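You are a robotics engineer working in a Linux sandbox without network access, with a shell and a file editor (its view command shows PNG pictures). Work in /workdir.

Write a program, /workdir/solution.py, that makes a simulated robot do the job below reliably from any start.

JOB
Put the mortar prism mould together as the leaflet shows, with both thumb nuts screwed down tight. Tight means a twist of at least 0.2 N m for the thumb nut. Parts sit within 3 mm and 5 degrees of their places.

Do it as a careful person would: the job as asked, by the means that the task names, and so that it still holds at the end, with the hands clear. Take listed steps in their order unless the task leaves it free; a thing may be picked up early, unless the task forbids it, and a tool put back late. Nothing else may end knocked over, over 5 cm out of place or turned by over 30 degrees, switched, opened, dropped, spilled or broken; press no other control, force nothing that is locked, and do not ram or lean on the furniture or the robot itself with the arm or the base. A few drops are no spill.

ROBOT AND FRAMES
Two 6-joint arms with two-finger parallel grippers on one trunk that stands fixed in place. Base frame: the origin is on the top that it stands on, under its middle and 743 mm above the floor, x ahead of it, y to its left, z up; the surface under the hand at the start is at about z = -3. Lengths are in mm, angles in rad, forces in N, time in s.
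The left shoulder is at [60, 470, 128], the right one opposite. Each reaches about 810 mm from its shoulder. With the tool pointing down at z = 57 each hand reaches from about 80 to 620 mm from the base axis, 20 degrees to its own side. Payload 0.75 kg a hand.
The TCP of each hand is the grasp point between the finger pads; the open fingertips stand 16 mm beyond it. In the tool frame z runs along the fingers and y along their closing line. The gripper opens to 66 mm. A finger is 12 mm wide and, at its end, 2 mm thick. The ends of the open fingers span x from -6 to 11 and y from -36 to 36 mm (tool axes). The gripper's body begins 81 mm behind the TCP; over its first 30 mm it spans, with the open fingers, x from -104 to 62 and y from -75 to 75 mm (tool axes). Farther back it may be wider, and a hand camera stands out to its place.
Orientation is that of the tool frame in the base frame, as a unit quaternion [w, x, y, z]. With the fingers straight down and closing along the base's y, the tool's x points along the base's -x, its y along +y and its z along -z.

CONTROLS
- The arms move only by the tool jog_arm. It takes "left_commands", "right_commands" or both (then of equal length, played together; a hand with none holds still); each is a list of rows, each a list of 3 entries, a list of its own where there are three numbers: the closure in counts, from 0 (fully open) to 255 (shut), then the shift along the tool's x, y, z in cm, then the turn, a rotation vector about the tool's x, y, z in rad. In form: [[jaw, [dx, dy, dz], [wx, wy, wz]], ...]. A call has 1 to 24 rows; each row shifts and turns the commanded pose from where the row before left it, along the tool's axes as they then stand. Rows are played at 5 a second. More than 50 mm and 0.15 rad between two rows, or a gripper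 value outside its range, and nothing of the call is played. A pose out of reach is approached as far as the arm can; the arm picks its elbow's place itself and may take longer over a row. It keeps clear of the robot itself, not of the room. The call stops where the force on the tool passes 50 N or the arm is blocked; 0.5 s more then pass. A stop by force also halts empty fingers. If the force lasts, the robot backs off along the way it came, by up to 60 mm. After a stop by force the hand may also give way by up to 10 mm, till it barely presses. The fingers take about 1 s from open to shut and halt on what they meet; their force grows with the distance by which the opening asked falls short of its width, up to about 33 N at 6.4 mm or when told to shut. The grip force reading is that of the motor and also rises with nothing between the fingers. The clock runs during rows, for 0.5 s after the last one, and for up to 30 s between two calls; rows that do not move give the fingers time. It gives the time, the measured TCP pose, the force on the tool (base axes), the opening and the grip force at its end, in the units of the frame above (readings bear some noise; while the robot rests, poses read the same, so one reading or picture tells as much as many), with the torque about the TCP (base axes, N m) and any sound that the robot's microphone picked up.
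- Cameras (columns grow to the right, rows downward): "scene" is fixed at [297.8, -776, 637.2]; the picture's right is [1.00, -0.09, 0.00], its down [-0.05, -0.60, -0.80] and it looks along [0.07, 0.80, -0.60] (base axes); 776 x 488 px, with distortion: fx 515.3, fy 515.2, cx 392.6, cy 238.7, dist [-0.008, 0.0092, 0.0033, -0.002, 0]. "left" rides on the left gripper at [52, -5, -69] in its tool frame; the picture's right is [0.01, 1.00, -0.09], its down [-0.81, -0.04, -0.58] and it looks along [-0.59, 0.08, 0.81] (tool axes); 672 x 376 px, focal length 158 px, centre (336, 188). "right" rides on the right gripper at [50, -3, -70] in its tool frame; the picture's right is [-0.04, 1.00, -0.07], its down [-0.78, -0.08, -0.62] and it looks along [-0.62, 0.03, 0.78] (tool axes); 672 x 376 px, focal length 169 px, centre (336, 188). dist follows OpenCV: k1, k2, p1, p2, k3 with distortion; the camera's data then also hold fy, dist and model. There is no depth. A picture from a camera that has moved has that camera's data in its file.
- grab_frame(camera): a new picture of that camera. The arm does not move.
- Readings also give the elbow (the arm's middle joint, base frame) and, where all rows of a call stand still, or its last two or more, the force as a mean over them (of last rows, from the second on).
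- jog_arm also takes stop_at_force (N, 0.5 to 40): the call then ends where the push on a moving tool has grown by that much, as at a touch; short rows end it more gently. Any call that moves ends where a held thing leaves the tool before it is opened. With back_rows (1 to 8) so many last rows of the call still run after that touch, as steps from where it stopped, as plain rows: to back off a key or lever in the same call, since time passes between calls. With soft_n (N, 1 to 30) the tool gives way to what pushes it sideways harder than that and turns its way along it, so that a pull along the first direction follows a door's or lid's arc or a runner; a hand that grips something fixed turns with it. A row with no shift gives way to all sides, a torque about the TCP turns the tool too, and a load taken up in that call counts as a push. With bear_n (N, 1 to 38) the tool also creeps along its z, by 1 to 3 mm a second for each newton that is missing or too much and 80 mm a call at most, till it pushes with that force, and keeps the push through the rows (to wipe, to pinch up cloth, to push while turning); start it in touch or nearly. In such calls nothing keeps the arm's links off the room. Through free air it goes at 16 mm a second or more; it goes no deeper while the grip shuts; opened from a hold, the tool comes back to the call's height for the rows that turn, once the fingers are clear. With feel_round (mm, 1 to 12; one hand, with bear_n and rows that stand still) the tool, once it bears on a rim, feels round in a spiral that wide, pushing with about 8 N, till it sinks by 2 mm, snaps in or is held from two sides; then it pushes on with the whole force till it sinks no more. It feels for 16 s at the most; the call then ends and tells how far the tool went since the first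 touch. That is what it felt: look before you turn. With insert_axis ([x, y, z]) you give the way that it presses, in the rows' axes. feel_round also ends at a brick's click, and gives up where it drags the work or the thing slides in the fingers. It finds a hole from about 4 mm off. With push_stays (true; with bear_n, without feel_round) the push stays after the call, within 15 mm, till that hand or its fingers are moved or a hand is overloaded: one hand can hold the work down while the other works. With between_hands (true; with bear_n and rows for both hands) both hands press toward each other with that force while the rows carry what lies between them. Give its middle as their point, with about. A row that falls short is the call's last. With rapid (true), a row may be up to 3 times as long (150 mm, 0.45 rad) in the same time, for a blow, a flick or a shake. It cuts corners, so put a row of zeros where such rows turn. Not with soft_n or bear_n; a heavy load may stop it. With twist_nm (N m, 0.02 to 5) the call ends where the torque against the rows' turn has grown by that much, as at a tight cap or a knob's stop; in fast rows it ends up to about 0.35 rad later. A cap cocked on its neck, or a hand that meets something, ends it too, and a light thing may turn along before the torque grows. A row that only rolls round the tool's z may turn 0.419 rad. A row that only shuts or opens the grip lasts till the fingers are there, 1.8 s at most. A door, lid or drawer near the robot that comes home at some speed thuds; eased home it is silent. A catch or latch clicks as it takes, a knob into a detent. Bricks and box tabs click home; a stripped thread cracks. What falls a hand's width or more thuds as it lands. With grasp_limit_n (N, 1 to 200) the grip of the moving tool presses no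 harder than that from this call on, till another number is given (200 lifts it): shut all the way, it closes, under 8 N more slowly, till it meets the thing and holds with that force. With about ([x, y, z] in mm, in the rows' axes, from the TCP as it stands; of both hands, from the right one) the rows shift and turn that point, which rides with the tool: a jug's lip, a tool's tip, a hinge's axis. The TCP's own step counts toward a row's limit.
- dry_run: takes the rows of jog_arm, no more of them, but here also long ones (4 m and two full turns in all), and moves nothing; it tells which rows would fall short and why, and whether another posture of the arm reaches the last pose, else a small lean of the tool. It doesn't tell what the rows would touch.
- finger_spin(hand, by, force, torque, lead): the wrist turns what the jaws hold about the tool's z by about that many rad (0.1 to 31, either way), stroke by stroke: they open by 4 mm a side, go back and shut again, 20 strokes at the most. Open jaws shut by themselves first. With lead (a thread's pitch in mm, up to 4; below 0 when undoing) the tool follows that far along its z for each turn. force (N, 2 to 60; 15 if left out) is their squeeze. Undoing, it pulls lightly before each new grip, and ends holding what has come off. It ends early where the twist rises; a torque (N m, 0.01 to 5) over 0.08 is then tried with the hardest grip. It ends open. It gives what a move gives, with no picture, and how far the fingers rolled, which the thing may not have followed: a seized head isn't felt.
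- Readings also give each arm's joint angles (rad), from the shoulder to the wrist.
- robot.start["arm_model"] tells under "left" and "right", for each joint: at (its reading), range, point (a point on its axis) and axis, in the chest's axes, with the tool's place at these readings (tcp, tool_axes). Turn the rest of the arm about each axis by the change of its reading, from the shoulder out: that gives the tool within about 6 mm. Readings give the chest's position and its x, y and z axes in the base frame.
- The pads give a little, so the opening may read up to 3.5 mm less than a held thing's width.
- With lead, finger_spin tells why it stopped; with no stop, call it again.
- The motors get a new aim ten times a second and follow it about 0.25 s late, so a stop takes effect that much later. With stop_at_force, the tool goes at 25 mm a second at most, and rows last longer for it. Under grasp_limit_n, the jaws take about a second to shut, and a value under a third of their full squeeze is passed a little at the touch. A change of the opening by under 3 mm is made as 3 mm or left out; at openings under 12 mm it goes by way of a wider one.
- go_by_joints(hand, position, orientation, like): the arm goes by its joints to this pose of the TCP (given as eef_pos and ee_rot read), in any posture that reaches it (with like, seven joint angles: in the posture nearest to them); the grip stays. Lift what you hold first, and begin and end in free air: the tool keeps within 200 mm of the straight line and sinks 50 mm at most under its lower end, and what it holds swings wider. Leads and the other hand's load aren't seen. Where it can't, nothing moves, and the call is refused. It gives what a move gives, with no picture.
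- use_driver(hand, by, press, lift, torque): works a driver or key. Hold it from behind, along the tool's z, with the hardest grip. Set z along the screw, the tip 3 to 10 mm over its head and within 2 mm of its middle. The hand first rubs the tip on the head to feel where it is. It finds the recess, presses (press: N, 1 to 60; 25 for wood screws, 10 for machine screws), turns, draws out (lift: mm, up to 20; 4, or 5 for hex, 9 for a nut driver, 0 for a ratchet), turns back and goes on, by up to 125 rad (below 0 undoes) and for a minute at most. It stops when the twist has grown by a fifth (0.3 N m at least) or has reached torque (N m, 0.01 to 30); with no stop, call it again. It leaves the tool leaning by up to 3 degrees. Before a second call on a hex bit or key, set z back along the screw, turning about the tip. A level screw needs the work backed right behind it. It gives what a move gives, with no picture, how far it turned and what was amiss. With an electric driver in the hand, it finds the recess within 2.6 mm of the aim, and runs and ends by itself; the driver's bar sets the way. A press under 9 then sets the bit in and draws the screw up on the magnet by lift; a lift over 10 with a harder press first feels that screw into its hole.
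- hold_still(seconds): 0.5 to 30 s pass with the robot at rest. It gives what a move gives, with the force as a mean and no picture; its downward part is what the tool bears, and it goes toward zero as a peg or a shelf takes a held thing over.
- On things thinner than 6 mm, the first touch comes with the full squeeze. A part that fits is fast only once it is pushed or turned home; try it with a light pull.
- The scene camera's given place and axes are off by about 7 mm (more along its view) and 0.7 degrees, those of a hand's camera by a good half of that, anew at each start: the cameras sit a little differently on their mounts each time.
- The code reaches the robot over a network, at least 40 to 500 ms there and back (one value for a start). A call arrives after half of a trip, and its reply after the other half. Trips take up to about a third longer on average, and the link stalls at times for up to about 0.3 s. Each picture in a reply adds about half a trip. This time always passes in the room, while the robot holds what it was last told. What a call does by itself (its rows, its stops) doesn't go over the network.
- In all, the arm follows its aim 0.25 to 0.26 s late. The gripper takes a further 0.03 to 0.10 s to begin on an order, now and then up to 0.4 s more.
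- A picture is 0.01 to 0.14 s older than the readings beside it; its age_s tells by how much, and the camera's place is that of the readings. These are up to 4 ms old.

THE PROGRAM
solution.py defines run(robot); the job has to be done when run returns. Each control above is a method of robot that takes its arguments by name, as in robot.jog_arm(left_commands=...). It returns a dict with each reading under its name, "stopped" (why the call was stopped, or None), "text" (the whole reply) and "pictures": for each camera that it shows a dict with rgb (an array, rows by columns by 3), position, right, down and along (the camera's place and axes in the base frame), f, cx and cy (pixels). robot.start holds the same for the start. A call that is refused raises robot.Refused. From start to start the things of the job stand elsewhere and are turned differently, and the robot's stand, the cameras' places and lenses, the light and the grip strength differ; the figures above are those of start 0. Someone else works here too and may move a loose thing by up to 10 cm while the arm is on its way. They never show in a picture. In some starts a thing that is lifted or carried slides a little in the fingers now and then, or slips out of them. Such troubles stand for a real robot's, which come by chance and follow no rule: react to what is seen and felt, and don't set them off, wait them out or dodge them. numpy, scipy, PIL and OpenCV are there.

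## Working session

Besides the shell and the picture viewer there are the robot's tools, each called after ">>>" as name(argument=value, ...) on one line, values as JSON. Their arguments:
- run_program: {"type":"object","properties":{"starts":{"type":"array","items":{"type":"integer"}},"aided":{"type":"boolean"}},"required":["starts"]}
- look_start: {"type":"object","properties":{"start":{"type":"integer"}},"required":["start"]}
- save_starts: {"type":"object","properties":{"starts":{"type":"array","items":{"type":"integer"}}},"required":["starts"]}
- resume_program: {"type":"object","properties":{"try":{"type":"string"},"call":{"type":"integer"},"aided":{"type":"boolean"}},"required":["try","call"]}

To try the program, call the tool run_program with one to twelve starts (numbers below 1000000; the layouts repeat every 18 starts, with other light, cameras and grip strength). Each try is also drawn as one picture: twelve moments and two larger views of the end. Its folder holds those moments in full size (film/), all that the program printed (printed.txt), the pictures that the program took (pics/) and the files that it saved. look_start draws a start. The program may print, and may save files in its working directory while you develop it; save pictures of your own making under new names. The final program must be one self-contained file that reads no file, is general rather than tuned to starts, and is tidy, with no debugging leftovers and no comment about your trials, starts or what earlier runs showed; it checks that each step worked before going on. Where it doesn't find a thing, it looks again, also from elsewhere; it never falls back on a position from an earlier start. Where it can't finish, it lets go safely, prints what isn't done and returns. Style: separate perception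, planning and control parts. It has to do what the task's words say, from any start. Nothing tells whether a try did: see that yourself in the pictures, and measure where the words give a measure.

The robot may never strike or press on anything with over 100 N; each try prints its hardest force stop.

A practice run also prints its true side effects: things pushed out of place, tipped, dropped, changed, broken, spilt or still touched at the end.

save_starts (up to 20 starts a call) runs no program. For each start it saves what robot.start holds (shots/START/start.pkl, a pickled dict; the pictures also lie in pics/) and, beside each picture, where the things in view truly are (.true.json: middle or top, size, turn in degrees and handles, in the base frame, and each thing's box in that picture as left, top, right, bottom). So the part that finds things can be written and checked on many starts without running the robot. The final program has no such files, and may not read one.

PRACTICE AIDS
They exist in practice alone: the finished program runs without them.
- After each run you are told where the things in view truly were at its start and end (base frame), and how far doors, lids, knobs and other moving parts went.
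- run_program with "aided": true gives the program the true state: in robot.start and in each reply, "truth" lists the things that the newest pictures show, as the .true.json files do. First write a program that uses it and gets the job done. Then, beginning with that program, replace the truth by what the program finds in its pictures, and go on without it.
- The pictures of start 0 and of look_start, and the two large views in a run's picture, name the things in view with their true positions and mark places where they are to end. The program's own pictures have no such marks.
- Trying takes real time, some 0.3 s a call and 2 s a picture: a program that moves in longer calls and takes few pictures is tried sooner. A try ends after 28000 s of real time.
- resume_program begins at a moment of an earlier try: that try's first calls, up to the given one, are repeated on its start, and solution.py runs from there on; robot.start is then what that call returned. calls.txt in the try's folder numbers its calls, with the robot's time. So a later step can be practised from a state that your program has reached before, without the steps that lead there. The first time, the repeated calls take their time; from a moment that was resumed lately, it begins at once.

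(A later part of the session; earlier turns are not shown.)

```bash
cd /workdir/dev; wc -l src/*; cat build.sh
```

```text
    98 src/00_head.py
   213 src/10_shapes.py
   215 src/20_model.py
   298 src/30_view.py
   100 src/35_search.py
   288 src/40_scene.py
   211 src/50_plan.py
   222 src/60_control.py
   339 src/70_job.py
  1984 total
#!/bin/bash
# usage: build.sh [extra files...]
cd /workdir/dev; cat src/*.py "$@" > ../solution.py; python3 -m py_compile ../solution.py
```

```bash
cd /workdir/dev; cat src/00_head* src/10_shapes* src/20_model*
```

```text
"""Assemble the mortar prism mould: two end plates, two thumb nuts, four dividers.

The file has five parts: geometry and models, perception, planning, control, and the job.
Lengths are in mm and angles in rad; poses are 4 x 4 matrices in the robot's base frame.
"""
import itertools
import math
from collections import defaultdict, namedtuple
from functools import cached_property, partial

import cv2
import numpy as np
from scipy.spatial.transform import Rotation

DEG = math.pi / 180
UP = np.array([0.0, 0.0, 1.0])


class Trouble(Exception):
    """A step did not work as it should."""


# ======================================================================================
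# Geometry and models
# ======================================================================================

def pose(rotation=np.eye(3), position=(0, 0, 0)):
    matrix = np.eye(4)
    matrix[:3, :3] = rotation
    matrix[:3, 3] = position
    return matrix


def shift(x=0.0, y=0.0, z=0.0):
    return pose(position=(x, y, z))


def turn(x=0.0, y=0.0, z=0.0):
    """The pose of a rotation vector."""
    return pose(cv2.Rodrigues(np.array([x, y, z], float))[0])


def down(yaw=0.0):
    """A tool that points straight down."""
    return turn(z=yaw) @ turn(y=math.pi)


def twist(six):
    """The pose of a shift and a rotation vector."""
    return pose(cv2.Rodrigues(np.array(six[3:], float))[0], six[:3])


def inverse(matrix):
    return np.linalg.inv(matrix)


def carry(matrix, points):
    return np.asarray(points, float) @ matrix[:3, :3].T + matrix[:3, 3]


def rotation_vector(matrix):
    return Rotation.from_matrix(matrix[:3, :3]).as_rotvec()


def difference(goal, now):
    """Shift and rotation vector, in base axes, that lead from one pose to another."""
    return np.r_[goal[:3, 3] - now[:3, 3], rotation_vector(goal[:3, :3] @ now[:3, :3].T)]


def between(start, end, share):
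    step = difference(end, start) * share
    return pose(turn(*step[3:])[:3, :3] @ start[:3, :3], start[:3, 3] + step[:3])


def along(start, end):
    """The frame at the start of a line, with x along it and z as upright as can be."""
    x = unit(np.subtract(end, start))
    y = unit(np.cross(UP, x))
    return pose(np.column_stack([x, y, np.cross(x, y)]), start)


def norm(vector):
    return float(np.linalg.norm(vector))


def unit(vector):
    return np.asarray(vector, float) / max(norm(vector), 1e-9)


def heading(vector):
    return math.atan2(vector[1], vector[0])


def lean(matrix):
    """Angle between a pose's z axis and the vertical."""
    return math.acos(np.clip(matrix[2, 2], -1, 1))


class Shape:
    """A body made of boxes and upright cylinders, with sample points on its sharp edges."""

    def __init__(self, middle=(0, 0, 0), brass=False):
        self.middle = np.array(middle, float)
        self.brass = brass                   # known by its colour's outline, not by all its edges
        self.boxes = []                      # (low corner, high corner)
        self.cylinders = []                  # (x, y, radius, bottom, top)
        self.flanks = []                     # (radius, heights) on the outline of a round body
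        self.ridges = []                     # (start, end) of the long edges by which it is found
        self.samples = np.zeros((0, 7))      # point, direction of the edge, trust

    def line(self, start, end, count, trust=1.0):
        start, end = np.array(start, float), np.array(end, float)
        share = np.arange(1, count + 1)[:, None] / (count + 1)
        rest = np.tile(np.r_[unit(end - start), trust], (count, 1))
        self.samples = np.vstack([self.samples, np.c_[start + share * (end - start), rest]])

    def rectangle(self, x, y, z, counts, trust=1.0):
        for side in (-1, 1):
            self.line((-x, side * y, z), (x, side * y, z), counts[0], trust)
            self.line((side * x, -y, z), (side * x, y, z), counts[1], trust)

    def circle(self, x, y, z, radius, count, trust=1.0):
        angle = (np.arange(count) + 0.5) * 2 * math.pi / count
        cos, sin, one = np.cos(angle), np.sin(angle), np.ones(count)
        ring = np.c_[x + radius * cos, y + radius * sin, z * one, -sin, cos, 0 * one, trust * one]
        self.samples = np.vstack([self.samples, ring])

    def edges(self, eye):
        """The edge samples, with those of the outline that round bodies show to this eye."""
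        rows = [self.samples]
        for radius, heights in self.flanks:
            spread = math.acos(min(1.0, radius / max(norm(eye[:2]), 1e-6)))
            for angle in (heading(eye) - spread, heading(eye) + spread):
                x, y = radius * math.cos(angle), radius * math.sin(angle)
                rows.append([(x, y, z, 0, 0, 1, 1) for z in heights])
        return np.vstack(rows)

    @cached_property
    def skin(self):
        """Some points on the main faces, each with the face's normal."""
        rows = []
        for (low, high), normal in itertools.product(self.boxes[:2], np.vstack([np.eye(3), -np.eye(3)])):
            middle, half = np.add(low, high) / 2, np.subtract(high, low) / 2
            shares = [[n] if n else [0] if h < 8 else [-0.75, 0.75] if h < 40 else [-0.9, -0.3, 0.3, 0.9]
                      for n, h in zip(normal, half)]
            rows += [np.r_[middle + half * share, normal] for share in itertools.product(*shares)]
        for (x, y, radius, bottom, top), (u, v) in itertools.product(self.cylinders, ((1, 0), (0, 1), (-1, 0), (0, -1))):
            rows.append((x + radius * u, y + radius * v, (bottom + top) / 2, u, v, 0))
        return np.array(rows)

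    def hides(self, points, eye, margin):
        """Which points the body, grown by the margin, hides from the eye."""
        ray = eye - points
        ray[np.abs(ray) < 1e-9] = 1e-9
        hidden = np.zeros(len(points), bool)
        for low, high in self.boxes:
            a, b = (np.subtract(low, margin) - points) / ray, (np.add(high, margin) - points) / ray
            hidden |= np.minimum(a, b).max(1).clip(0) < np.maximum(a, b).min(1).clip(None, 1)
        for x, y, radius, bottom, top in self.cylinders:
            offset = points[:, :2] - (x, y)
            square = (ray[:, :2] ** 2).sum(1)
            middle = -(offset * ray[:, :2]).sum(1) / square
            half = np.sqrt((middle ** 2 - ((offset ** 2).sum(1) - (radius + margin) ** 2) / square).clip(0))
            a, b = (bottom - margin - points[:, 2]) / ray[:, 2], (top + margin - points[:, 2]) / ray[:, 2]
            hidden |= (np.maximum(middle - half, np.minimum(a, b)).clip(0)
                       < np.minimum(middle + half, np.maximum(a, b)).clip(None, 1))
        return hidden

    def distance(self, points):
        """Distance of each point from the body, below zero inside it."""
        excesses = [np.maximum(low - points, points - high) for low, high in self.boxes]
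        for x, y, radius, bottom, top in self.cylinders:
            excesses.append(np.c_[np.hypot(points[:, 0] - x, points[:, 1] - y) - radius,
                                  np.maximum(bottom - points[:, 2], points[:, 2] - top)])
        return np.min([np.linalg.norm(e.clip(0), axis=1) + e.max(1).clip(None, 0) for e in excesses], 0)


# The kit's proportions, for walls 40 high. Its true scale is measured.
WALL_HEIGHT = 40.0
BASE_X, BASE_Y, BASE_THICKNESS = 140.0, 95.0, 14.0
STUD_X, STUD_TOP, PIN_Y = 111.9, 18.3, 24.1
WALL_INNER, GROOVE_FLOOR, WALL_OUTER, WALL_Y = -31.05, -27.65, -20.1, 86.0
FOOT_END, FOOT_Y, FOOT_TOP = 13.8, 33.0, 5.0
GROOVES = (-75.3, -25.1, 25.1, 75.3)
DIVIDER_X, DIVIDER_Y, RACK_TOP = 82.5, 5.0, 9.0
NUT_TOP, HEAD_BOTTOM, FLANGE_TOP = 51.5, 37.5, 4.0
HEAD_RADIUS, SHAFT_RADIUS, FLANGE_RADIUS = 13.5, 6.9, 10.2
LEAFLET_X, LEAFLET_LENGTH, LEAFLET_SLOPE = 210.0, 322.0, 53.5 * DEG


def base_shape():
    """Origin: the middle of the top face; x runs from stud to stud."""
    shape = Shape()
    shape.boxes.append(((-BASE_X, -BASE_Y, -BASE_THICKNESS), (BASE_X, BASE_Y, 0)))
    shape.ridges = [((-BASE_X, BASE_Y, 0), (BASE_X, BASE_Y, 0)), ((BASE_X, -BASE_Y, 0), (BASE_X, BASE_Y, 0))]
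    shape.rectangle(BASE_X, BASE_Y, 0, (60, 40))
    shape.rectangle(BASE_X, BASE_Y, -BASE_THICKNESS, (30, 20), 0.1)
    for x in (-STUD_X, STUD_X):
        shape.cylinders.append((x, 0, 3, 0, STUD_TOP))
        shape.circle(x, 0, STUD_TOP, 3, 12)
        for y in (-PIN_Y, PIN_Y):
            shape.circle(x, y, 8, 1.5, 6)
    return shape


def plate_shape():
    """Origin: the lower end of the stud hole; x points from the wall to the foot."""
    shape = Shape((WALL_OUTER, 0, WALL_HEIGHT / 2))
    shape.boxes += [((GROOVE_FLOOR, -WALL_Y, 0), (WALL_OUTER, WALL_Y, WALL_HEIGHT)),
                    ((GROOVE_FLOOR, -FOOT_Y, 0), (FOOT_END, FOOT_Y, FOOT_TOP))]
    shape.ridges = [((x, -WALL_Y, z), (x, WALL_Y, z)) for x in (WALL_OUTER, WALL_INNER) for z in (WALL_HEIGHT, 0)]
    marks = [-WALL_Y] + [y + side * 6.7 for y in GROOVES for side in (-1, 1)] + [WALL_Y]
    for start, end in zip(marks[::2], marks[1::2]):
        shape.boxes.append(((WALL_INNER, start, 0), (WALL_OUTER, end, WALL_HEIGHT)))
        shape.line((WALL_INNER, start, WALL_HEIGHT), (WALL_INNER, end, WALL_HEIGHT), int(end - start) // 3)
        shape.line((WALL_INNER, start, 0), (WALL_INNER, end, 0), int(end - start) // 8, 0.1)
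    for y in GROOVES:
        shape.line((GROOVE_FLOOR, y - 6.7, WALL_HEIGHT), (GROOVE_FLOOR, y + 6.7, WALL_HEIGHT), 3)
        for side in (-1, 1):
            shape.line((WALL_INNER, y + side * 6.7, WALL_HEIGHT), (GROOVE_FLOOR, y + side * 6.7, WALL_HEIGHT), 2)
            shape.line((WALL_INNER, y + side * 5.4, 0), (WALL_INNER, y + side * 5.4, 35), 4, 0.5)
    for side in (-1, 1):
        shape.line((WALL_INNER, side * WALL_Y, WALL_HEIGHT), (WALL_OUTER, side * WALL_Y, WALL_HEIGHT), 4)
        for x in (WALL_INNER, WALL_OUTER):
            shape.line((x, side * WALL_Y, 0), (x, side * WALL_Y, WALL_HEIGHT), 6, 0.5)
        shape.line((WALL_OUTER, side * FOOT_Y, 0), (WALL_OUTER, side * WALL_Y, 0), 6, 0.1)
        shape.line((WALL_OUTER, side * FOOT_Y, FOOT_TOP), (FOOT_END, side * FOOT_Y, FOOT_TOP), 10)
        shape.circle(0, side * PIN_Y, FOOT_TOP, 3.4, 12)
    shape.circle(0, 0, FOOT_TOP, 4.5, 14)
    shape.line((WALL_OUTER, -WALL_Y, WALL_HEIGHT), (WALL_OUTER, WALL_Y, WALL_HEIGHT), 44)
    shape.line((WALL_OUTER, -FOOT_Y, FOOT_TOP), (WALL_OUTER, FOOT_Y, FOOT_TOP), 10, 0.5)
    shape.line((FOOT_END, -FOOT_Y, FOOT_TOP), (FOOT_END, FOOT_Y, FOOT_TOP), 18)
    return shape


def divider_shape():
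    """Origin: the middle of the lower edge; x runs along it."""
    shape = Shape((0, 0, WALL_HEIGHT / 2))
    shape.boxes.append(((-DIVIDER_X, -DIVIDER_Y, 0), (DIVIDER_X, DIVIDER_Y, WALL_HEIGHT)))
    shape.ridges = [((-DIVIDER_X, DIVIDER_Y, WALL_HEIGHT), (DIVIDER_X, DIVIDER_Y, WALL_HEIGHT))]
    shape.rectangle(DIVIDER_X, DIVIDER_Y, WALL_HEIGHT, (40, 7))
    shape.rectangle(DIVIDER_X, DIVIDER_Y, 0, (10, 2), 0.1)
    for x, y in itertools.product((-DIVIDER_X, DIVIDER_X), (-DIVIDER_Y, DIVIDER_Y)):
        shape.line((x, y, 0), (x, y, WALL_HEIGHT), 8, 0.5)
    return shape


def nut_shape():
    """Origin: the mouth of the bore; z points to the knurled head."""
    shape = Shape((0, 0, NUT_TOP / 2), brass=True)
    for radius, bottom, top, count in ((FLANGE_RADIUS, 0, FLANGE_TOP, 2),
                                       (SHAFT_RADIUS, FLANGE_TOP, HEAD_BOTTOM, 14),
                                       (HEAD_RADIUS, HEAD_BOTTOM, NUT_TOP, 6)):
        shape.cylinders.append((0, 0, radius, bottom, top))
        shape.flanks.append((radius, np.linspace(bottom, top, count + 2)[1:-1]))
        if radius > SHAFT_RADIUS:
            shape.circle(0, 0, bottom, radius, int(2.4 * radius))
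            shape.circle(0, 0, top, radius, int(2.4 * radius))
    return shape


def leaflet_shape():
    """Origin: the middle of the lower edge; y runs up the sheet. The box includes its stand."""
    shape = Shape((0, LEAFLET_LENGTH / 2, 0))
    shape.boxes.append(((-LEAFLET_X, 0, -150), (LEAFLET_X, LEAFLET_LENGTH, 0)))
    shape.ridges = [((-LEAFLET_X, 0, 0), (LEAFLET_X, 0, 0))]
    shape.rectangle(LEAFLET_X, LEAFLET_LENGTH / 2, 0, (50, 40))
    shape.samples[:, :3] += shape.middle
    return shape


def block_shape(low, high):
    shape = Shape(np.add(low, high) / 2)
    shape.boxes.append((low, high))
    return shape


def post_shape(radius, height):
    shape = Shape((0, 0, height / 2))
    shape.cylinders.append((0, 0, radius, 0, height))
    return shape


def finger_corners(opening, side):
    """A finger's outline as its camera sees it: knee, tip (three corners) and heel, in the tool frame."""
    corners = np.array([(19.67, 23.34, -35), (9.7, 1.67, 14.5), (9.7, 0, 14.5), (0.1, -0.1, 14.25), (-24.06, 6.63, -52)])
    return (corners + (0, opening / 2, 0)) * (1, side, 1)


def fingers_shape(opening):
    shape = Shape()
    for side in (-1, 1):
        knee, outer, front, back, heel = finger_corners(opening, side)
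        shape.line(knee, outer, 25)
        shape.line(front, back, 6)
        shape.line(back, heel, 25)
    return shape


BASE, PLATE, DIVIDER, NUT, LEAFLET, RACK = "base", "end plate", "divider", "thumb nut", "leaflet", "rack"
SHAPES = {BASE: base_shape(), PLATE: plate_shape(), DIVIDER: divider_shape(), NUT: nut_shape(),
          LEAFLET: leaflet_shape(), RACK: block_shape((-80, -92, 0), (180, 92, RACK_TOP - 1))}
KIT = {PLATE: 2, NUT: 2, DIVIDER: 4}     # in the leaflet's order
GRIP_WIDTH = {PLATE: WALL_OUTER - WALL_INNER, DIVIDER: 2 * DIVIDER_Y, NUT: 2 * HEAD_RADIUS}
# The mast between the arms with its foot, and the arms' feet.
ROBOT_BODIES = [(shift(0, 10), post_shape(58, 70)), (shift(45, 10) @ turn(y=-0.34), post_shape(30, 600)),
                *((shift(60, y), shape) for y in (-470, 470)
                  for shape in (block_shape((-200, -102, 0), (102, 102, 20)), post_shape(68, 110)))]
WEIGHT = {PLATE: 6.3, DIVIDER: 5.0, NUT: 1.0}


class Unknown:
    """Numbers that are fitted to the pictures, with what is expected of them beforehand."""

    def __init__(self, spread, expected=0.0):
        self.spread = np.array(spread, float, ndmin=1)
        self.expected = np.zeros(len(self.spread)) + expected
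        self.value = self.expected.copy()


def pose_spread(across, height, tilt, yaw):
    return np.array([across, across, height, tilt, tilt, yaw])


MOVING_JOINTS = [0, 1, 3, 4, 5, 6]


def joint_distance(start, end):
    """About how far the arm's parts go between two postures."""
    return norm((end - start) * (550, 450, 350, 250, 250, 290))


class ArmModel:
    """One arm's kinematics, with the errors that lie between its readings and the truth.

    The joints are waist, shoulder, elbow, forearm roll, wrist pitch and wrist roll. Both arms
    count them the same way round, from the arm stretched straight up.
    """

    def __init__(self, start, side):
        data = start["arm_model"][side]
        points = np.array(data["point"]) + start["chest position"]
        self.side = side
        self.shoulder, elbow, wrist = points[[1, 3, 5]]
        tool = pose(Rotation.from_matrix(np.transpose(data["tool_axes"])).as_matrix(), start[side + "_eef_pos"])
        self.lengths = (norm(elbow - self.shoulder), norm(wrist - elbow), norm(tool[:3, 3] - wrist))
        mirror = np.sign(data["axis"][0][2])
        ahead, _, above = carry(turn(z=-mirror * data["at"][0]), elbow - self.shoulder)
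        self.signs = np.array([mirror, 1, 1, mirror, 1, mirror])
        self.zero = (math.atan2(ahead, above) - data["at"][1]) * np.array([0, 1, -1, 0, 0, 0])
        self.limits = np.take(data["range"], MOVING_JOINTS, 0) + self.zero[:, None]
        self.given_mount = inverse(tool) @ camera_pose(start["pictures"][side])
        self.mount_error = Unknown([4, 4, 9, 0.4 * DEG, 0.4 * DEG, 0.4 * DEG])
        self.joint_error = Unknown(np.array([1.0, 0.8, 0.8, 3, 2, 3]) * DEG)
        self.sag = Unknown([0.003, 0.003, 0.003])
        self.stand_error = Unknown([1.5, 1.5, 1.5, 0.2 * DEG, 0.2 * DEG, 0.01 * DEG])
        self.drift = None
        self.forget_drift()

    def forget_drift(self, share=1.0):
        """The drift is the error left at one place and load; it is fitted anew at each."""
        self.drift = Unknown(share * pose_spread(1.2, 1.5, 0.35 * DEG, 0.35 * DEG))

    def unknowns(self):
        return [self.mount_error, self.joint_error, self.sag, self.stand_error]

    def mount(self):
        return self.given_mount @ twist(self.mount_error.value)

    def chain(self, joints):
        """The tool's pose as the robot reckons it, and each joint's axis and place."""
        rotation, place, axes, places = np.eye(3), self.shoulder, [], []
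        upper, fore, hand = self.lengths
        for angle, axis, length in zip(joints, (2, 1, 1, 2, 1, 2), (0, upper, fore, 0, hand, 0)):
            cos, sin = math.cos(angle), math.sin(angle)
            axes.append(rotation[:, axis])
            places.append(place)
            rotation = rotation @ (((cos, -sin, 0), (sin, cos, 0), (0, 0, 1)) if axis == 2
                                   else ((cos, 0, sin), (0, 1, 0), (-sin, 0, cos)))
            place = place + length * rotation[:, 2]
        return pose(rotation, place), np.array(axes), np.array(places)

    def reckoned(self, joints):
        return self.chain(joints)[0]

    def jacobian(self, joints, point):
        _, axes, places = self.chain(joints)
        return np.vstack([np.cross(axes, point - places).T, axes.T])

    def solve(self, tool):
        """The joints for a reckoned pose; beyond reach, those of the stretched arm."""
        upper, fore, hand = self.lengths
        x, y, z = tool[:3, 3] - hand * tool[:3, 2] - self.shoulder
        elbow = math.acos(max(-1, min(1, (x * x + y * y + z * z - upper ** 2 - fore ** 2) / (2 * upper * fore))))
        shoulder = math.atan2(math.hypot(x, y), z) - math.atan2(fore * math.sin(elbow), upper + fore * math.cos(elbow))
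        waist = math.atan2(y, x)
        rest = (turn(z=waist) @ turn(y=shoulder + elbow)).T @ tool
        return np.array([waist, shoulder, elbow, math.atan2(rest[1, 2], rest[0, 2]),
                         math.atan2(math.hypot(rest[0, 2], rest[1, 2]), rest[2, 2]),
                         math.atan2(rest[2, 1], -rest[2, 0])])

    def read(self, reading):
        """The joints in a reply: the encoders' coarse steps, refined by the tool's position."""
        joints = np.take(reading[self.side + "_joint angles"], MOVING_JOINTS) * self.signs + self.zero
        place = self.reckoned(joints)[:3, 3]
        effect = self.jacobian(joints, place)[:3]
        miss = reading[self.side + "_eef_pos"] - place
        return joints + effect.T @ np.linalg.solve(effect @ effect.T + 120 ** 2 * np.eye(3), miss)

    def bend(self, joints):
        """How far the true joints lie from their readings."""
        _, axes, places = self.chain(joints)
        levers = np.cross(places[5] - places[[1, 2, 4]], -UP) / self.lengths[0]
        bend = self.joint_error.value.copy()
        bend[[1, 2, 4]] += self.sag.value * (levers * axes[[1, 2, 4]]).sum(1)
        return bend

    def tool(self, joints, drift=None):
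        """Where the tool truly is at these readings."""
        return (twist(self.stand_error.value) @ self.reckoned(joints + self.bend(joints))
                @ twist((drift or self.drift).value))

    def joints_for(self, tool):
        """The readings at which the tool truly has this pose."""
        true = self.solve(inverse(twist(self.stand_error.value)) @ tool @ inverse(twist(self.drift.value)))
        return true - self.bend(true - self.joint_error.value)

    def leeway(self, joints):
        """How far a posture is from the joints' stops, a stretched elbow and a straight wrist."""
        return min((joints - self.limits[:, 0]).min(), (self.limits[:, 1] - joints).min(),
                   joints[2] - 0.25, joints[4] - 0.3)


class Part:
    """A thing of the kit. Its pose counts from its parent: the bench, the base, or a hand that holds it."""

    def __init__(self, name, scale, parent, local, spread, shape=None):
        self.name, self.scale, self.shape = name, scale, shape or SHAPES[name]
        self.parent = self.pivot = self.anchor = self.error = None
        self.seat = None                     # which seat of the mould it has, if any
        self.tight = False                   # of a nut
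        self.place(parent, local, spread)

    def place(self, parent, local, spread):
        """The spread counts along the parent's axes, and about the part's middle or the TCP that holds it."""
        self.parent, self.error = parent, Unknown(spread)
        self.pivot = np.eye(4) if self.held else shift(*carry(local, self.size * self.shape.middle))
        self.anchor = inverse(self.pivot) @ local

    @property
    def size(self):
        return self.scale.value[0]

    @property
    def fitted(self):
        return self.seat is not None

    @property
    def held(self):
        return isinstance(self.parent, ArmModel)

    def local(self):
        return self.pivot @ twist(self.error.value) @ self.anchor

    def pose(self):
        """In the base frame, or in the tool frame while it is held."""
        return self.local() if self.held else self.parent.pose() @ self.local()

    def matrix(self):
        """Like pose, for points of the unscaled shape."""
        return self.pose() * (self.size, self.size, self.size, 1)

    def middle(self):
        return carry(self.matrix(), self.shape.middle)

    def outline(self):
        return carry(self.matrix(), self.shape.samples[::3, :3])

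    def distance(self, points):
        return self.size * self.shape.distance(carry(inverse(self.matrix()), points))

    def unknowns(self):
        return [self.error, self.scale] + ([] if self.held else self.parent.unknowns())


class Bench:
    def __init__(self):
        self.height = Unknown(6.0, -3.0)

    def pose(self):
        return shift(z=self.height.value[0])

    def unknowns(self):
        return [self.height]


# A place for a part: its pose on the parent, and the height over it from which something guides it.
Place = namedtuple("Place", "parent local entry")


def place_pose(place):
    return place.parent.pose() @ place.local


def seats(base, name):
    """The places that the leaflet gives to the parts of this name."""
    if name == DIVIDER:
        return [Place(base, shift(y=y * base.size), WALL_HEIGHT * base.size) for y in GROOVES]
    height = FOOT_TOP * (name == NUT)
    return [Place(base, turn(z=yaw) @ shift(STUD_X * base.size, 0, height * base.size), (STUD_TOP + 1.7 - height) * base.size)
            for yaw in (0, math.pi)]


def height_over(part, place):
    return part.middle()[2] - carry(place_pose(place), part.size * part.shape.middle)[2]


def is_in(part, seat):
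    """Whether a part sits in a seat. A nut need only have the stud in its bore."""
    relative = inverse(place_pose(seat)) @ part.matrix()
    if part.name == NUT:
        return norm(relative[:2, 3]) < 3.5 and relative[2, 3] < 10 * part.size and lean(part.pose()) < 12 * DEG
    stray = part.size * part.shape.distance(carry(relative, part.shape.samples[:, :3]) / part.size).max()
    return stray < (4.5 if part.name == PLATE else 3.0)     # a plate that misses its pins is further off
```

```bash
cd /workdir/dev; cat src/30_view* src/35_search*
```

```text
# ======================================================================================
# Perception
# ======================================================================================

GAMMA = 2.2


def camera_pose(picture):
    axes = np.column_stack([picture["right"], picture["down"], picture["along"]])
    return pose(Rotation.from_matrix(axes).as_matrix(), picture["position"])


def edge_field(image, floor, blur):
    """Per pixel, how clearly an edge runs there (0 to 1), as a vector at twice its normal's angle."""
    gx, gy = cv2.Sobel(image, -1, 1, 0) / 8, cv2.Sobel(image, -1, 0, 1) / 8
    xx, yy, xy = (gx * gx).sum(2), (gy * gy).sum(2), (gx * gy).sum(2)
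    return cv2.GaussianBlur(np.dstack([xx - yy, 2 * xy]) / (xx + yy + floor)[..., None], (0, 0), blur)


def fall_field(image, floor, blur):
    """Per pixel, how clearly the value falls there (0 to 1), as a vector down the slope."""
    fall = -np.dstack([cv2.Sobel(image, -1, 1, 0), cv2.Sobel(image, -1, 0, 1)]) / 8
    square = (fall ** 2).sum(2, keepdims=True)
    return cv2.GaussianBlur(fall * np.sqrt(square) / (square + floor), (0, 0), blur)


def normals_of(directions):
    return directions[..., ::-1] * (1, -1) / (np.linalg.norm(directions, axis=-1, keepdims=True) + 1e-12)


def doubled(normals):
    return np.stack([normals[..., 0] ** 2 - normals[..., 1] ** 2, 2 * normals.prod(-1)], -1)


class View:
    """A picture of a hand camera, with the arm's readings at that time."""

    def __init__(self, model, picture, opening):
        self.model, self.rgb, self.opening = model, picture["rgb"], opening
        self.focal, self.centre = picture["f"], np.array([picture["cx"], picture["cy"]]) - 0.5
        self.joints = model.solve(camera_pose(picture) @ inverse(model.given_mount))
        self.drift = model.drift
        self.wobble = Unknown(pose_spread(0.25, 0.25, 0.1 * DEG, 0.1 * DEG))
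        self.light = cv2.GaussianBlur((self.rgb.astype(np.float32) / 255) ** GAMMA, (0, 0), 0.6)
        logs = np.log(cv2.GaussianBlur(self.rgb.astype(np.float32), (0, 0), 0.6) + 15)
        self.brass = logs[..., 1] - logs[..., 2]     # highest on the nuts, whatever the shading
        self.warmth = logs[..., 0] - logs[..., 2]    # lowest on steel and paper
        self.clear = self.mask_fingers()
        self.strange, self.steel = self.clear, None  # see Scene.sort_pixels

    def mask_fingers(self):
        """Mark the pixels that show the room rather than the hand."""
        height, width = self.rgb.shape[:2]
        hand = np.zeros((height, width), np.uint8)
        for side in (-1, 1):
            corners = self.project(carry(self.frames()[1], finger_corners(self.opening, side)))
            knee, heel = corners[0], corners[-1]
            outline = np.vstack([corners, heel + (0, height), (knee[0] + side * width, 2 * height),
                                 knee + (side * width, -0.05 * width)])
            cv2.fillPoly(hand, [outline.round().astype(np.int32)], 1)
        hand[[0, -1]] = hand[:, [0, -1]] = 1
        return cv2.dilate(hand, np.ones((5, 5), np.uint8)) == 0

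    def unknowns(self):
        return self.model.unknowns() + [self.drift, self.wobble]

    def tool(self):
        return self.model.tool(self.joints, self.drift) @ twist(self.wobble.value)

    def frames(self):
        """The matrices that lead into the camera's frame: from the base frame, and from the tool frame."""
        mount = self.model.mount()
        return inverse(np.array([self.tool() @ mount, mount]))

    def project(self, points):
        return points[..., :2] / np.maximum(points[..., 2:], 1) * self.focal + self.centre

    def lookup(self, image, pixels):
        index = np.clip(np.round(pixels), 0, (image.shape[1] - 1, image.shape[0] - 1)).astype(int)
        return image[index[..., 1], index[..., 0]]

    def pixels(self, points):
        return self.project(carry(self.frames()[0], points))

    def at_height(self, pixels, heights):
        """Where the rays through these pixels meet those heights."""
        camera = inverse(self.frames()[0])
        rays = np.insert((pixels - self.centre) / self.focal, 2, 1, -1) @ camera[:3, :3].T
        return camera[:3, 3] + rays * ((heights - camera[2, 3]) / np.minimum(rays[..., 2], -1e-3))[..., None]

    @cached_property
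    def edge_field(self):
        return edge_field(255 * self.light ** (1 / GAMMA), 40, 1.5) * self.clear[..., None]

    @cached_property
    def brass_field(self):
        return fall_field(self.brass, 1e-3, 1.5) * self.clear[..., None]

    @cached_property
    def segments(self):
        """The straight edges in the picture, as pairs of pixels."""
        images = cv2.cvtColor(self.rgb, cv2.COLOR_RGB2GRAY), (200 * self.warmth + 70).clip(0, 255).astype(np.uint8)
        found = [cv2.createLineSegmentDetector().detect(image)[0] for image in images]
        ends = np.vstack([np.zeros((0, 2, 2))] + [lines.reshape(-1, 2, 2) for lines in found if lines is not None])
        return ends[(np.linalg.norm(ends[:, 0] - ends[:, 1], axis=1) > 25) & self.lookup(self.clear, ends.mean(1))]

    def explained(self, parts):
        """Mark the pixels on the edges of these parts."""
        mask = np.zeros(self.clear.shape, np.uint8)
        for part in parts:
            if not part.held:
                _, pixels, normals, _ = self.visible_edges(part, parts)
                dashes = pixels[:, None] + normals_of(normals)[:, None] * [[-3], [3]]
                cv2.polylines(mask, list(dashes.round().astype(np.int32)), False, 1, 2)
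        return mask > 0

    def strange_segments(self):
        return self.segments[self.lookup(self.strange, np.linspace(self.segments[:, 0], self.segments[:, 1], 12)).mean(0) > 0.4]

    def support(self, pixels, normals, brass=False):
        """How well the picture bears out new edges with these normals at these pixels, from -1 to 1."""
        field, way = (self.brass_field, normals) if brass else (self.edge_field, doubled(normals))
        return (self.lookup(field, pixels) * way).sum(-1) * self.lookup(self.strange, pixels)

    def shows(self, points, others):
        """Which of these points are in sight."""
        shown, eye = self.lookup(self.clear, self.pixels(points)), inverse(self.frames()[0])[:3, 3]
        for other in others:
            back = inverse(other.matrix())
            shown[shown] = ~other.shape.hides(carry(back, points[shown]), carry(back, eye), 10 * (other.name not in KIT))
        return shown

    def visible_edges(self, part, others=()):
        """The part's edge samples in sight: their points, pixels, normals in the picture and trust."""
        frames = self.frames()
        matrix = frames[int(part.held)] @ part.matrix()
        eye = inverse(matrix)[:3, 3]
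        samples = part.shape.edges(eye)
        seen = carry(matrix, samples[:, :3])
        pixels = self.project(seen)
        keep = self.lookup(self.clear, pixels) & (seen[:, 2] > 20) & ~part.shape.hides(samples[:, :3], eye, -0.03)
        for other in others:
            if other is not part and keep.any() and (not other.held or other.parent is self.model):
                back = inverse(frames[int(other.held)] @ other.matrix())
                keep[keep] = ~other.shape.hides(carry(back, 0.98 * seen[keep]), back[:3, 3], 1.0)
        normals = normals_of(self.project(carry(matrix, samples[keep, :3] + 0.1 * samples[keep, 3:6])) - pixels[keep])
        edges = samples[keep, :3], pixels[keep], normals, samples[keep, 6]
        if not part.shape.brass:
            return edges
        inside, outside = (part.shape.hides(carry(inverse(matrix), 3 * seen[keep] + step * normals @ np.eye(2, 3)), eye, 0)
                           for step in (-3, 3))
        normals[outside] *= -1
        return tuple(values[inside != outside] for values in edges)

    def find_edges(self, pixels, normals, reach, brass=False):
        """Look for an edge along each normal; gives its offset and how clear it is (0 to 1)."""
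        steps = np.arange(-reach - 1, reach + 1.01, 0.5)
        line = pixels[:, None] + steps[:, None] * normals[:, None]
        aside = 0.8 * normals[:, None, ::-1] * (1, -1)
        profile = sum(cv2.remap(self.brass if brass else self.light, (line + k * aside).astype(np.float32), None,
                                cv2.INTER_CUBIC, borderMode=cv2.BORDER_REPLICATE) for k in (-1, 0, 1)) / 3
        fall = profile[:, :-2] - profile[:, 2:]
        slope = fall.clip(0) if brass else np.linalg.norm(fall, axis=2)
        gain = 330 if brass else 255 / GAMMA * profile[:, 2:-2].mean(2).clip(0.004) ** (1 / GAMMA - 1)
        before, here, after, steps = slope[:, :-2], slope[:, 1:-1], slope[:, 2:], steps[2:-2]
        contrast = gain * here * ((here >= before) & (here > after) & self.lookup(self.clear, line[:, 2:-2]))
        best = (contrast / (contrast + 15) * np.exp(-0.5 * (steps / (0.6 * reach)) ** 2)).argmax(1)
        before, here, after, contrast = (a[np.arange(len(best)), best] for a in (before, here, after, contrast))
        peak = (0.25 * (before - after) / np.minimum(before - 2 * here + after, -1e-9)).clip(-0.3, 0.3)
        return steps[best] + peak, contrast ** 2 / (contrast ** 2 + 100)


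def agreement(views, part, others=(), within=0.8, doubt=10.0):
    """The share of a part's edges in sight that the pictures show where they should be; less if they are few."""
    found, count = 0.0, doubt
    for view in views:
        _, pixels, normals, trust = view.visible_edges(part, others)
        if len(pixels):
            offsets, clearness = view.find_edges(pixels, normals, 2.5, part.shape.brass)
            found += (trust * clearness * (np.abs(offsets) < within * (1 + 0.5 * part.shape.brass))).sum()
            count += trust.sum()
    return found / count


def in_sight(view, part, others=()):
    """How much of a part's edges a picture can show."""
    return view.visible_edges(part, others)[3].sum()


def novelty(views, part, others):
    """The share of a part's edges in sight that are not those of other parts."""
    new, count = 0.0, 1e-9
    for view in views:
        _, pixels, _, trust = view.visible_edges(part, others)
        new += trust[~view.lookup(view.explained(others), pixels)].sum()
        count += trust.sum()
    return new / count


def near(views, part, count=5):
    """The views that show much of a part from nearby, the best first."""
    distances = {view: norm(view.tool()[:3, 3] - part.middle()) for view in views}
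    worths = {view: view.lookup(view.clear, view.pixels(part.outline())).mean() / (distance + 90) ** 2
              for view, distance in distances.items() if distance < 430}
    return sorted(filter(worths.get, worths), key=worths.get, reverse=True)[:count]


def slopes(function, unknowns, columns):
    """A function's value and its slopes by those of its unknowns that have columns, per unit of spread."""
    value, used, rates = function(), [], []
    for unknown in dict.fromkeys(unknowns):
        for index, column in enumerate(columns.get(unknown, ())):
            kept = unknown.value[index]
            unknown.value[index] += 1e-3 * unknown.spread[index]
            rates.append((function() - value) / 1e-3)
            unknown.value[index] = kept
            used.append(column)
    return value, used, np.reshape(rates, (len(used),) + value.shape)


def fit(sightings, unknowns, others=(), reaches=(4, 3, 2, 2, 1.5)):
    """Adjust the unknowns till the parts' edges lie on those in the pictures.

    Sightings are pairs of a view and a part; the others may hide them. Each reach is one round
    of looking for edges that many pixels off. Gives the unknowns' covariance.
    """
    ends = np.cumsum([len(unknown.value) for unknown in unknowns])
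    columns = {unknown: range(end - len(unknown.value), end) for unknown, end in zip(unknowns, ends)}
    for reach in reaches:
        cameras = {view: slopes(view.frames, view.unknowns(), columns) for view in {s[0] for s in sightings}}
        bodies = {part: slopes(part.matrix, part.unknowns(), columns) for part in {s[1] for s in sightings}}
        blocks = []
        for view, part in sightings:
            points, pixels, normals, trust = view.visible_edges(part, others)
            if len(points) < 4:
                continue
            offsets, clearness = view.find_edges(pixels, normals, reach, part.shape.brass)
            (frames, view_columns, frame_rates), (body, part_columns, body_rates) = cameras[view], bodies[part]
            frame = frames[int(part.held)]
            seen = carry(frame @ body, points)
            pull = np.c_[normals, -(normals * seen[:, :2]).sum(1) / seen[:, 2]] * view.focal / seen[:, 2:]
            by_entry = (pull[:, :, None] * np.c_[points, np.ones(len(points))][:, None]).reshape(-1, 12)
            rates = np.concatenate([frame_rates[:, int(part.held)] @ body, frame @ body_rates])
            blocks.append((view_columns + part_columns, by_entry @ rates[:, :3].reshape(-1, 12).T,
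                           offsets, trust * clearness / 0.5 ** 2, part.shape.brass))
        strain = np.concatenate([(u.value - u.expected) / u.spread for u in unknowns])
        step = np.zeros(ends[-1])
        for width in (0.8, 0.4, 0.3, 0.3):
            normal, right = np.eye(ends[-1]), -strain
            for used, rows, offsets, weights, brass in blocks:
                weights = weights / (1 + ((offsets - rows @ step[used]) / (width * reach)) ** 2) ** 2
                weighted = rows.T * weights
                if brass:                    # colour bleeds, so an outline that is wider all round tells little
                    weighted -= np.outer(weighted.sum(1), weights) / (weights.sum() + 10)
                normal[np.ix_(used, used)] += weighted @ rows
                right[used] += weighted @ offsets
            step = np.linalg.solve(normal, right)
        for unknown in unknowns:
            unknown.value += step[columns[unknown]] * unknown.spread
    spread = np.concatenate([unknown.spread for unknown in unknowns])
    return inverse(normal) * np.outer(spread, spread)


def best_shift(view, parts, others, radius):
    """The shift in pixels at which some parts' edges best match the picture's."""
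    shifts, marks = np.array(list(itertools.product(np.arange(-radius, radius + 1, 2), repeat=2))), 0
    for part in parts:
        _, pixels, normals, trust = view.visible_edges(part, others)
        marks += view.support(pixels + shifts[:, None], normals, part.shape.brass) @ trust
    return shifts[marks.argmax()]


def best_of(unknowns, guesses, improve, judge):
    """Improve each guess at the first unknown and keep the outcome that is judged best; gives its mark."""
    start, outcomes = [unknown.value.copy() for unknown in unknowns], []
    for guess in guesses:
        for unknown, value in zip(unknowns, [guess] + start[1:]):
            unknown.value = np.array(value, float)
        improve()
        outcomes.append((judge(), [unknown.value for unknown in unknowns]))
    mark, values = max(outcomes, key=lambda outcome: outcome[0])
    for unknown, value in zip(unknowns, values):
        unknown.value = value
    return mark


def fit_mount(model, pictures, opening):
    """Find the camera's place on the hand from its fingers, which stay sharp in a blend of pictures."""
    blend = dict(pictures[0], rgb=np.mean([picture["rgb"] for picture in pictures], 0))
    view = View(model, blend, opening)
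    view.clear[3:-3, 3:-3] = True
    fingers = Part("fingers", Unknown(1, 1), model, np.eye(4), np.ones(6), fingers_shape(opening))
    best_of([model.mount_error], itertools.product((-5, 0, 5), (-5, 0, 5), (-20, -10, 0, 10, 20), [0], [0], [0]),
            lambda: fit([(view, fingers)], [model.mount_error], (), (14, 10, 8, 5, 3, 2)),
            lambda: agreement([view], fingers, within=0.4))
    return view, fingers



def straight_lines(views, end_heights, lengths, region):
    """The pictures' straight edges, but for those of known parts, as lines in the room, best first.

    Each gets that pair of heights for its ends which the other pictures bear out best.
    """
    lines = []
    for view in views:
        ends = view.at_height(view.strange_segments()[:, None], np.array(end_heights))
        middle = ends[:, len(end_heights) // 2]
        length = np.linalg.norm(middle[:, 0] - middle[:, 1], axis=1)
        ends = ends[(lengths[0] < length) & (length < lengths[1]) & region(middle.mean(1))]
        support = np.zeros(ends.shape[:2])
        for other in views:
            first, last = np.moveaxis(other.pixels(ends), 2, 0)
            support += other.support(np.linspace(first, last, 10)[1:-1], normals_of(last - first)).mean(0)
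        lines += [(marks.max() * norm(np.subtract(*pairs[marks.argmax()])), pairs[marks.argmax()])
                  for marks, pairs in zip(support, ends)]
    return [line for _, line in sorted(lines, key=lambda entry: -entry[0])]


def poses_on_lines(shape, size, lines, rolls):
    """The poses that lay one of a shape's ridges on one of the lines, end on end, rolled about it."""
    on_lines = [along(*line[::way]) for line in lines for way in (1, -1)]
    on_ridges = [turn(x=way * roll) @ inverse(along(*size * np.array(ridge[::way])))
                 for ridge in shape.ridges for way in (1, -1) for roll in rolls]
    return (np.reshape(on_lines, (-1, 1, 4, 4)) @ np.array(on_ridges)).reshape(-1, 4, 4)


def rough_marks(views, shape, size, poses):
    """For many poses at once, how well the pictures bear out a steel shape's edges."""
    samples = shape.samples[shape.samples[:, 6] > 0.3][::3]
    points, ahead = (size * (samples[:, :3] + step * samples[:, 3:6]) @ poses[:, :3, :3].transpose(0, 2, 1)
                     + poses[:, None, :3, 3] for step in (0, 1))
    marks = np.zeros(len(poses))
    for view in views:
        pixels = view.pixels(points)
        marks += view.support(pixels, normals_of(view.pixels(ahead) - pixels)).clip(0) @ samples[:, 6]
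    return marks


def brass_spots(views, height, region, count):
    """The places at this height that are brassier than nearly all round them, best first."""
    grid = np.insert(np.mgrid[0:720:4.0, -660:660:4.0].transpose(1, 2, 0), 2, height, -1)
    ring = [(round(7 * math.cos(angle)), round(7 * math.sin(angle))) for angle in np.arange(8) * math.pi / 4]
    total, weight = np.zeros(grid.shape[:2]), np.full(grid.shape[:2], 0.5)
    for view in views:
        pixels = view.pixels(grid)
        brass = cv2.blur(view.lookup(view.brass, pixels).clip(np.median(view.brass[view.clear])), (3, 3))
        around = np.sort([np.roll(brass, step, (0, 1)) for step in ring], 0)[-3]
        seen = np.abs(view.lookup(view.steel, pixels)) * (250 / np.linalg.norm(grid - view.tool()[:3, 3], axis=2).clip(200)) ** 3
        total += seen * (brass - around)
        weight += seen
    contrast = total / weight * region(grid)
    peaks = np.argwhere((contrast == cv2.dilate(contrast, np.ones((9, 9), np.uint8))) & (contrast > 0))
    return [grid[tuple(peak)] for peak in sorted(peaks, key=lambda peak: -contrast[tuple(peak)])[:count]]


def nut_marks(views, size, poses):
    """For many poses at once, how well the pictures bear out a nut's brass flanks and ends."""
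    heights = np.array([2, 10, 17, 24, 31, 40, 44, 49])[:, None]
    radii = np.array([FLANGE_RADIUS] + [SHAFT_RADIUS] * 4 + [HEAD_RADIUS] * 3)[:, None]
    axis, mouth, marks = poses[:, None, :3, 2], poses[:, None, :3, 3], np.zeros(len(poses))
    for view in views:
        aside = np.cross(axis, mouth - inverse(view.frames()[0])[:3, 3])
        aside /= np.linalg.norm(aside, axis=2, keepdims=True)
        for offset, outward in ((heights * axis + radii * aside, aside), (heights * axis - radii * aside, -aside),
                                (NUT_TOP * axis, axis), (0 * axis, -axis)):
            pixels = view.pixels(mouth + size * offset)
            normals = view.pixels(mouth + size * offset + outward) - pixels
            marks += view.support(pixels, normals / (np.linalg.norm(normals, axis=2, keepdims=True) + 1e-9), True).sum(1)
    return marks


def ranked(poses, marks_of, middle):
    """The poses by their marks, with no more than a few at one place."""
    poses = poses[np.argsort(-marks_of(poses))]
    cells, counts = map(tuple, np.round((poses @ np.r_[middle, 1])[:, :2] / 25)), defaultdict(itertools.count)
    return poses[[next(counts[cell]) < 5 for cell in cells]]


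def best_variants(poses, variants, marks_of):
    """For each pose, the best of these changes to it."""
    changed = poses[:, None] @ np.array(variants)
    return changed[np.arange(len(poses)), marks_of(changed.reshape(-1, 4, 4)).reshape(-1, len(variants)).argmax(1)]


def nuts_about(views, size, spot):
    """Poses of a nut that has one end at this spot, shaken into line with the pictures."""
    views = [view for view in views if view.lookup(view.clear, view.pixels(spot)) and norm(view.tool()[:3, 3] - spot) < 430]
    marks_of, random, middle = partial(nut_marks, views, size), np.random.default_rng(0), shift(z=size * NUT_TOP / 2)
    ways = [turn(), turn(y=math.pi)] + [turn(z=yaw * DEG) @ turn(y=85 * DEG) for yaw in range(0, 360, 20)]
    poses = best_variants(shift(*spot) @ np.array(ways),
                          [shift(0, y, -z * size) for y in (-5, 0, 5) for z in (2, 10, 34, 40, 46)], marks_of)
    for reach in (3.0, 2.5, 1.5):
        shakes = reach * random.normal(0, [1, 1, 1, 0.04, 0.04, 0], (40, 6))
        poses = best_variants(poses, [turn()] + [middle @ twist(six) @ inverse(middle) for six in shakes], marks_of)
    return poses
```

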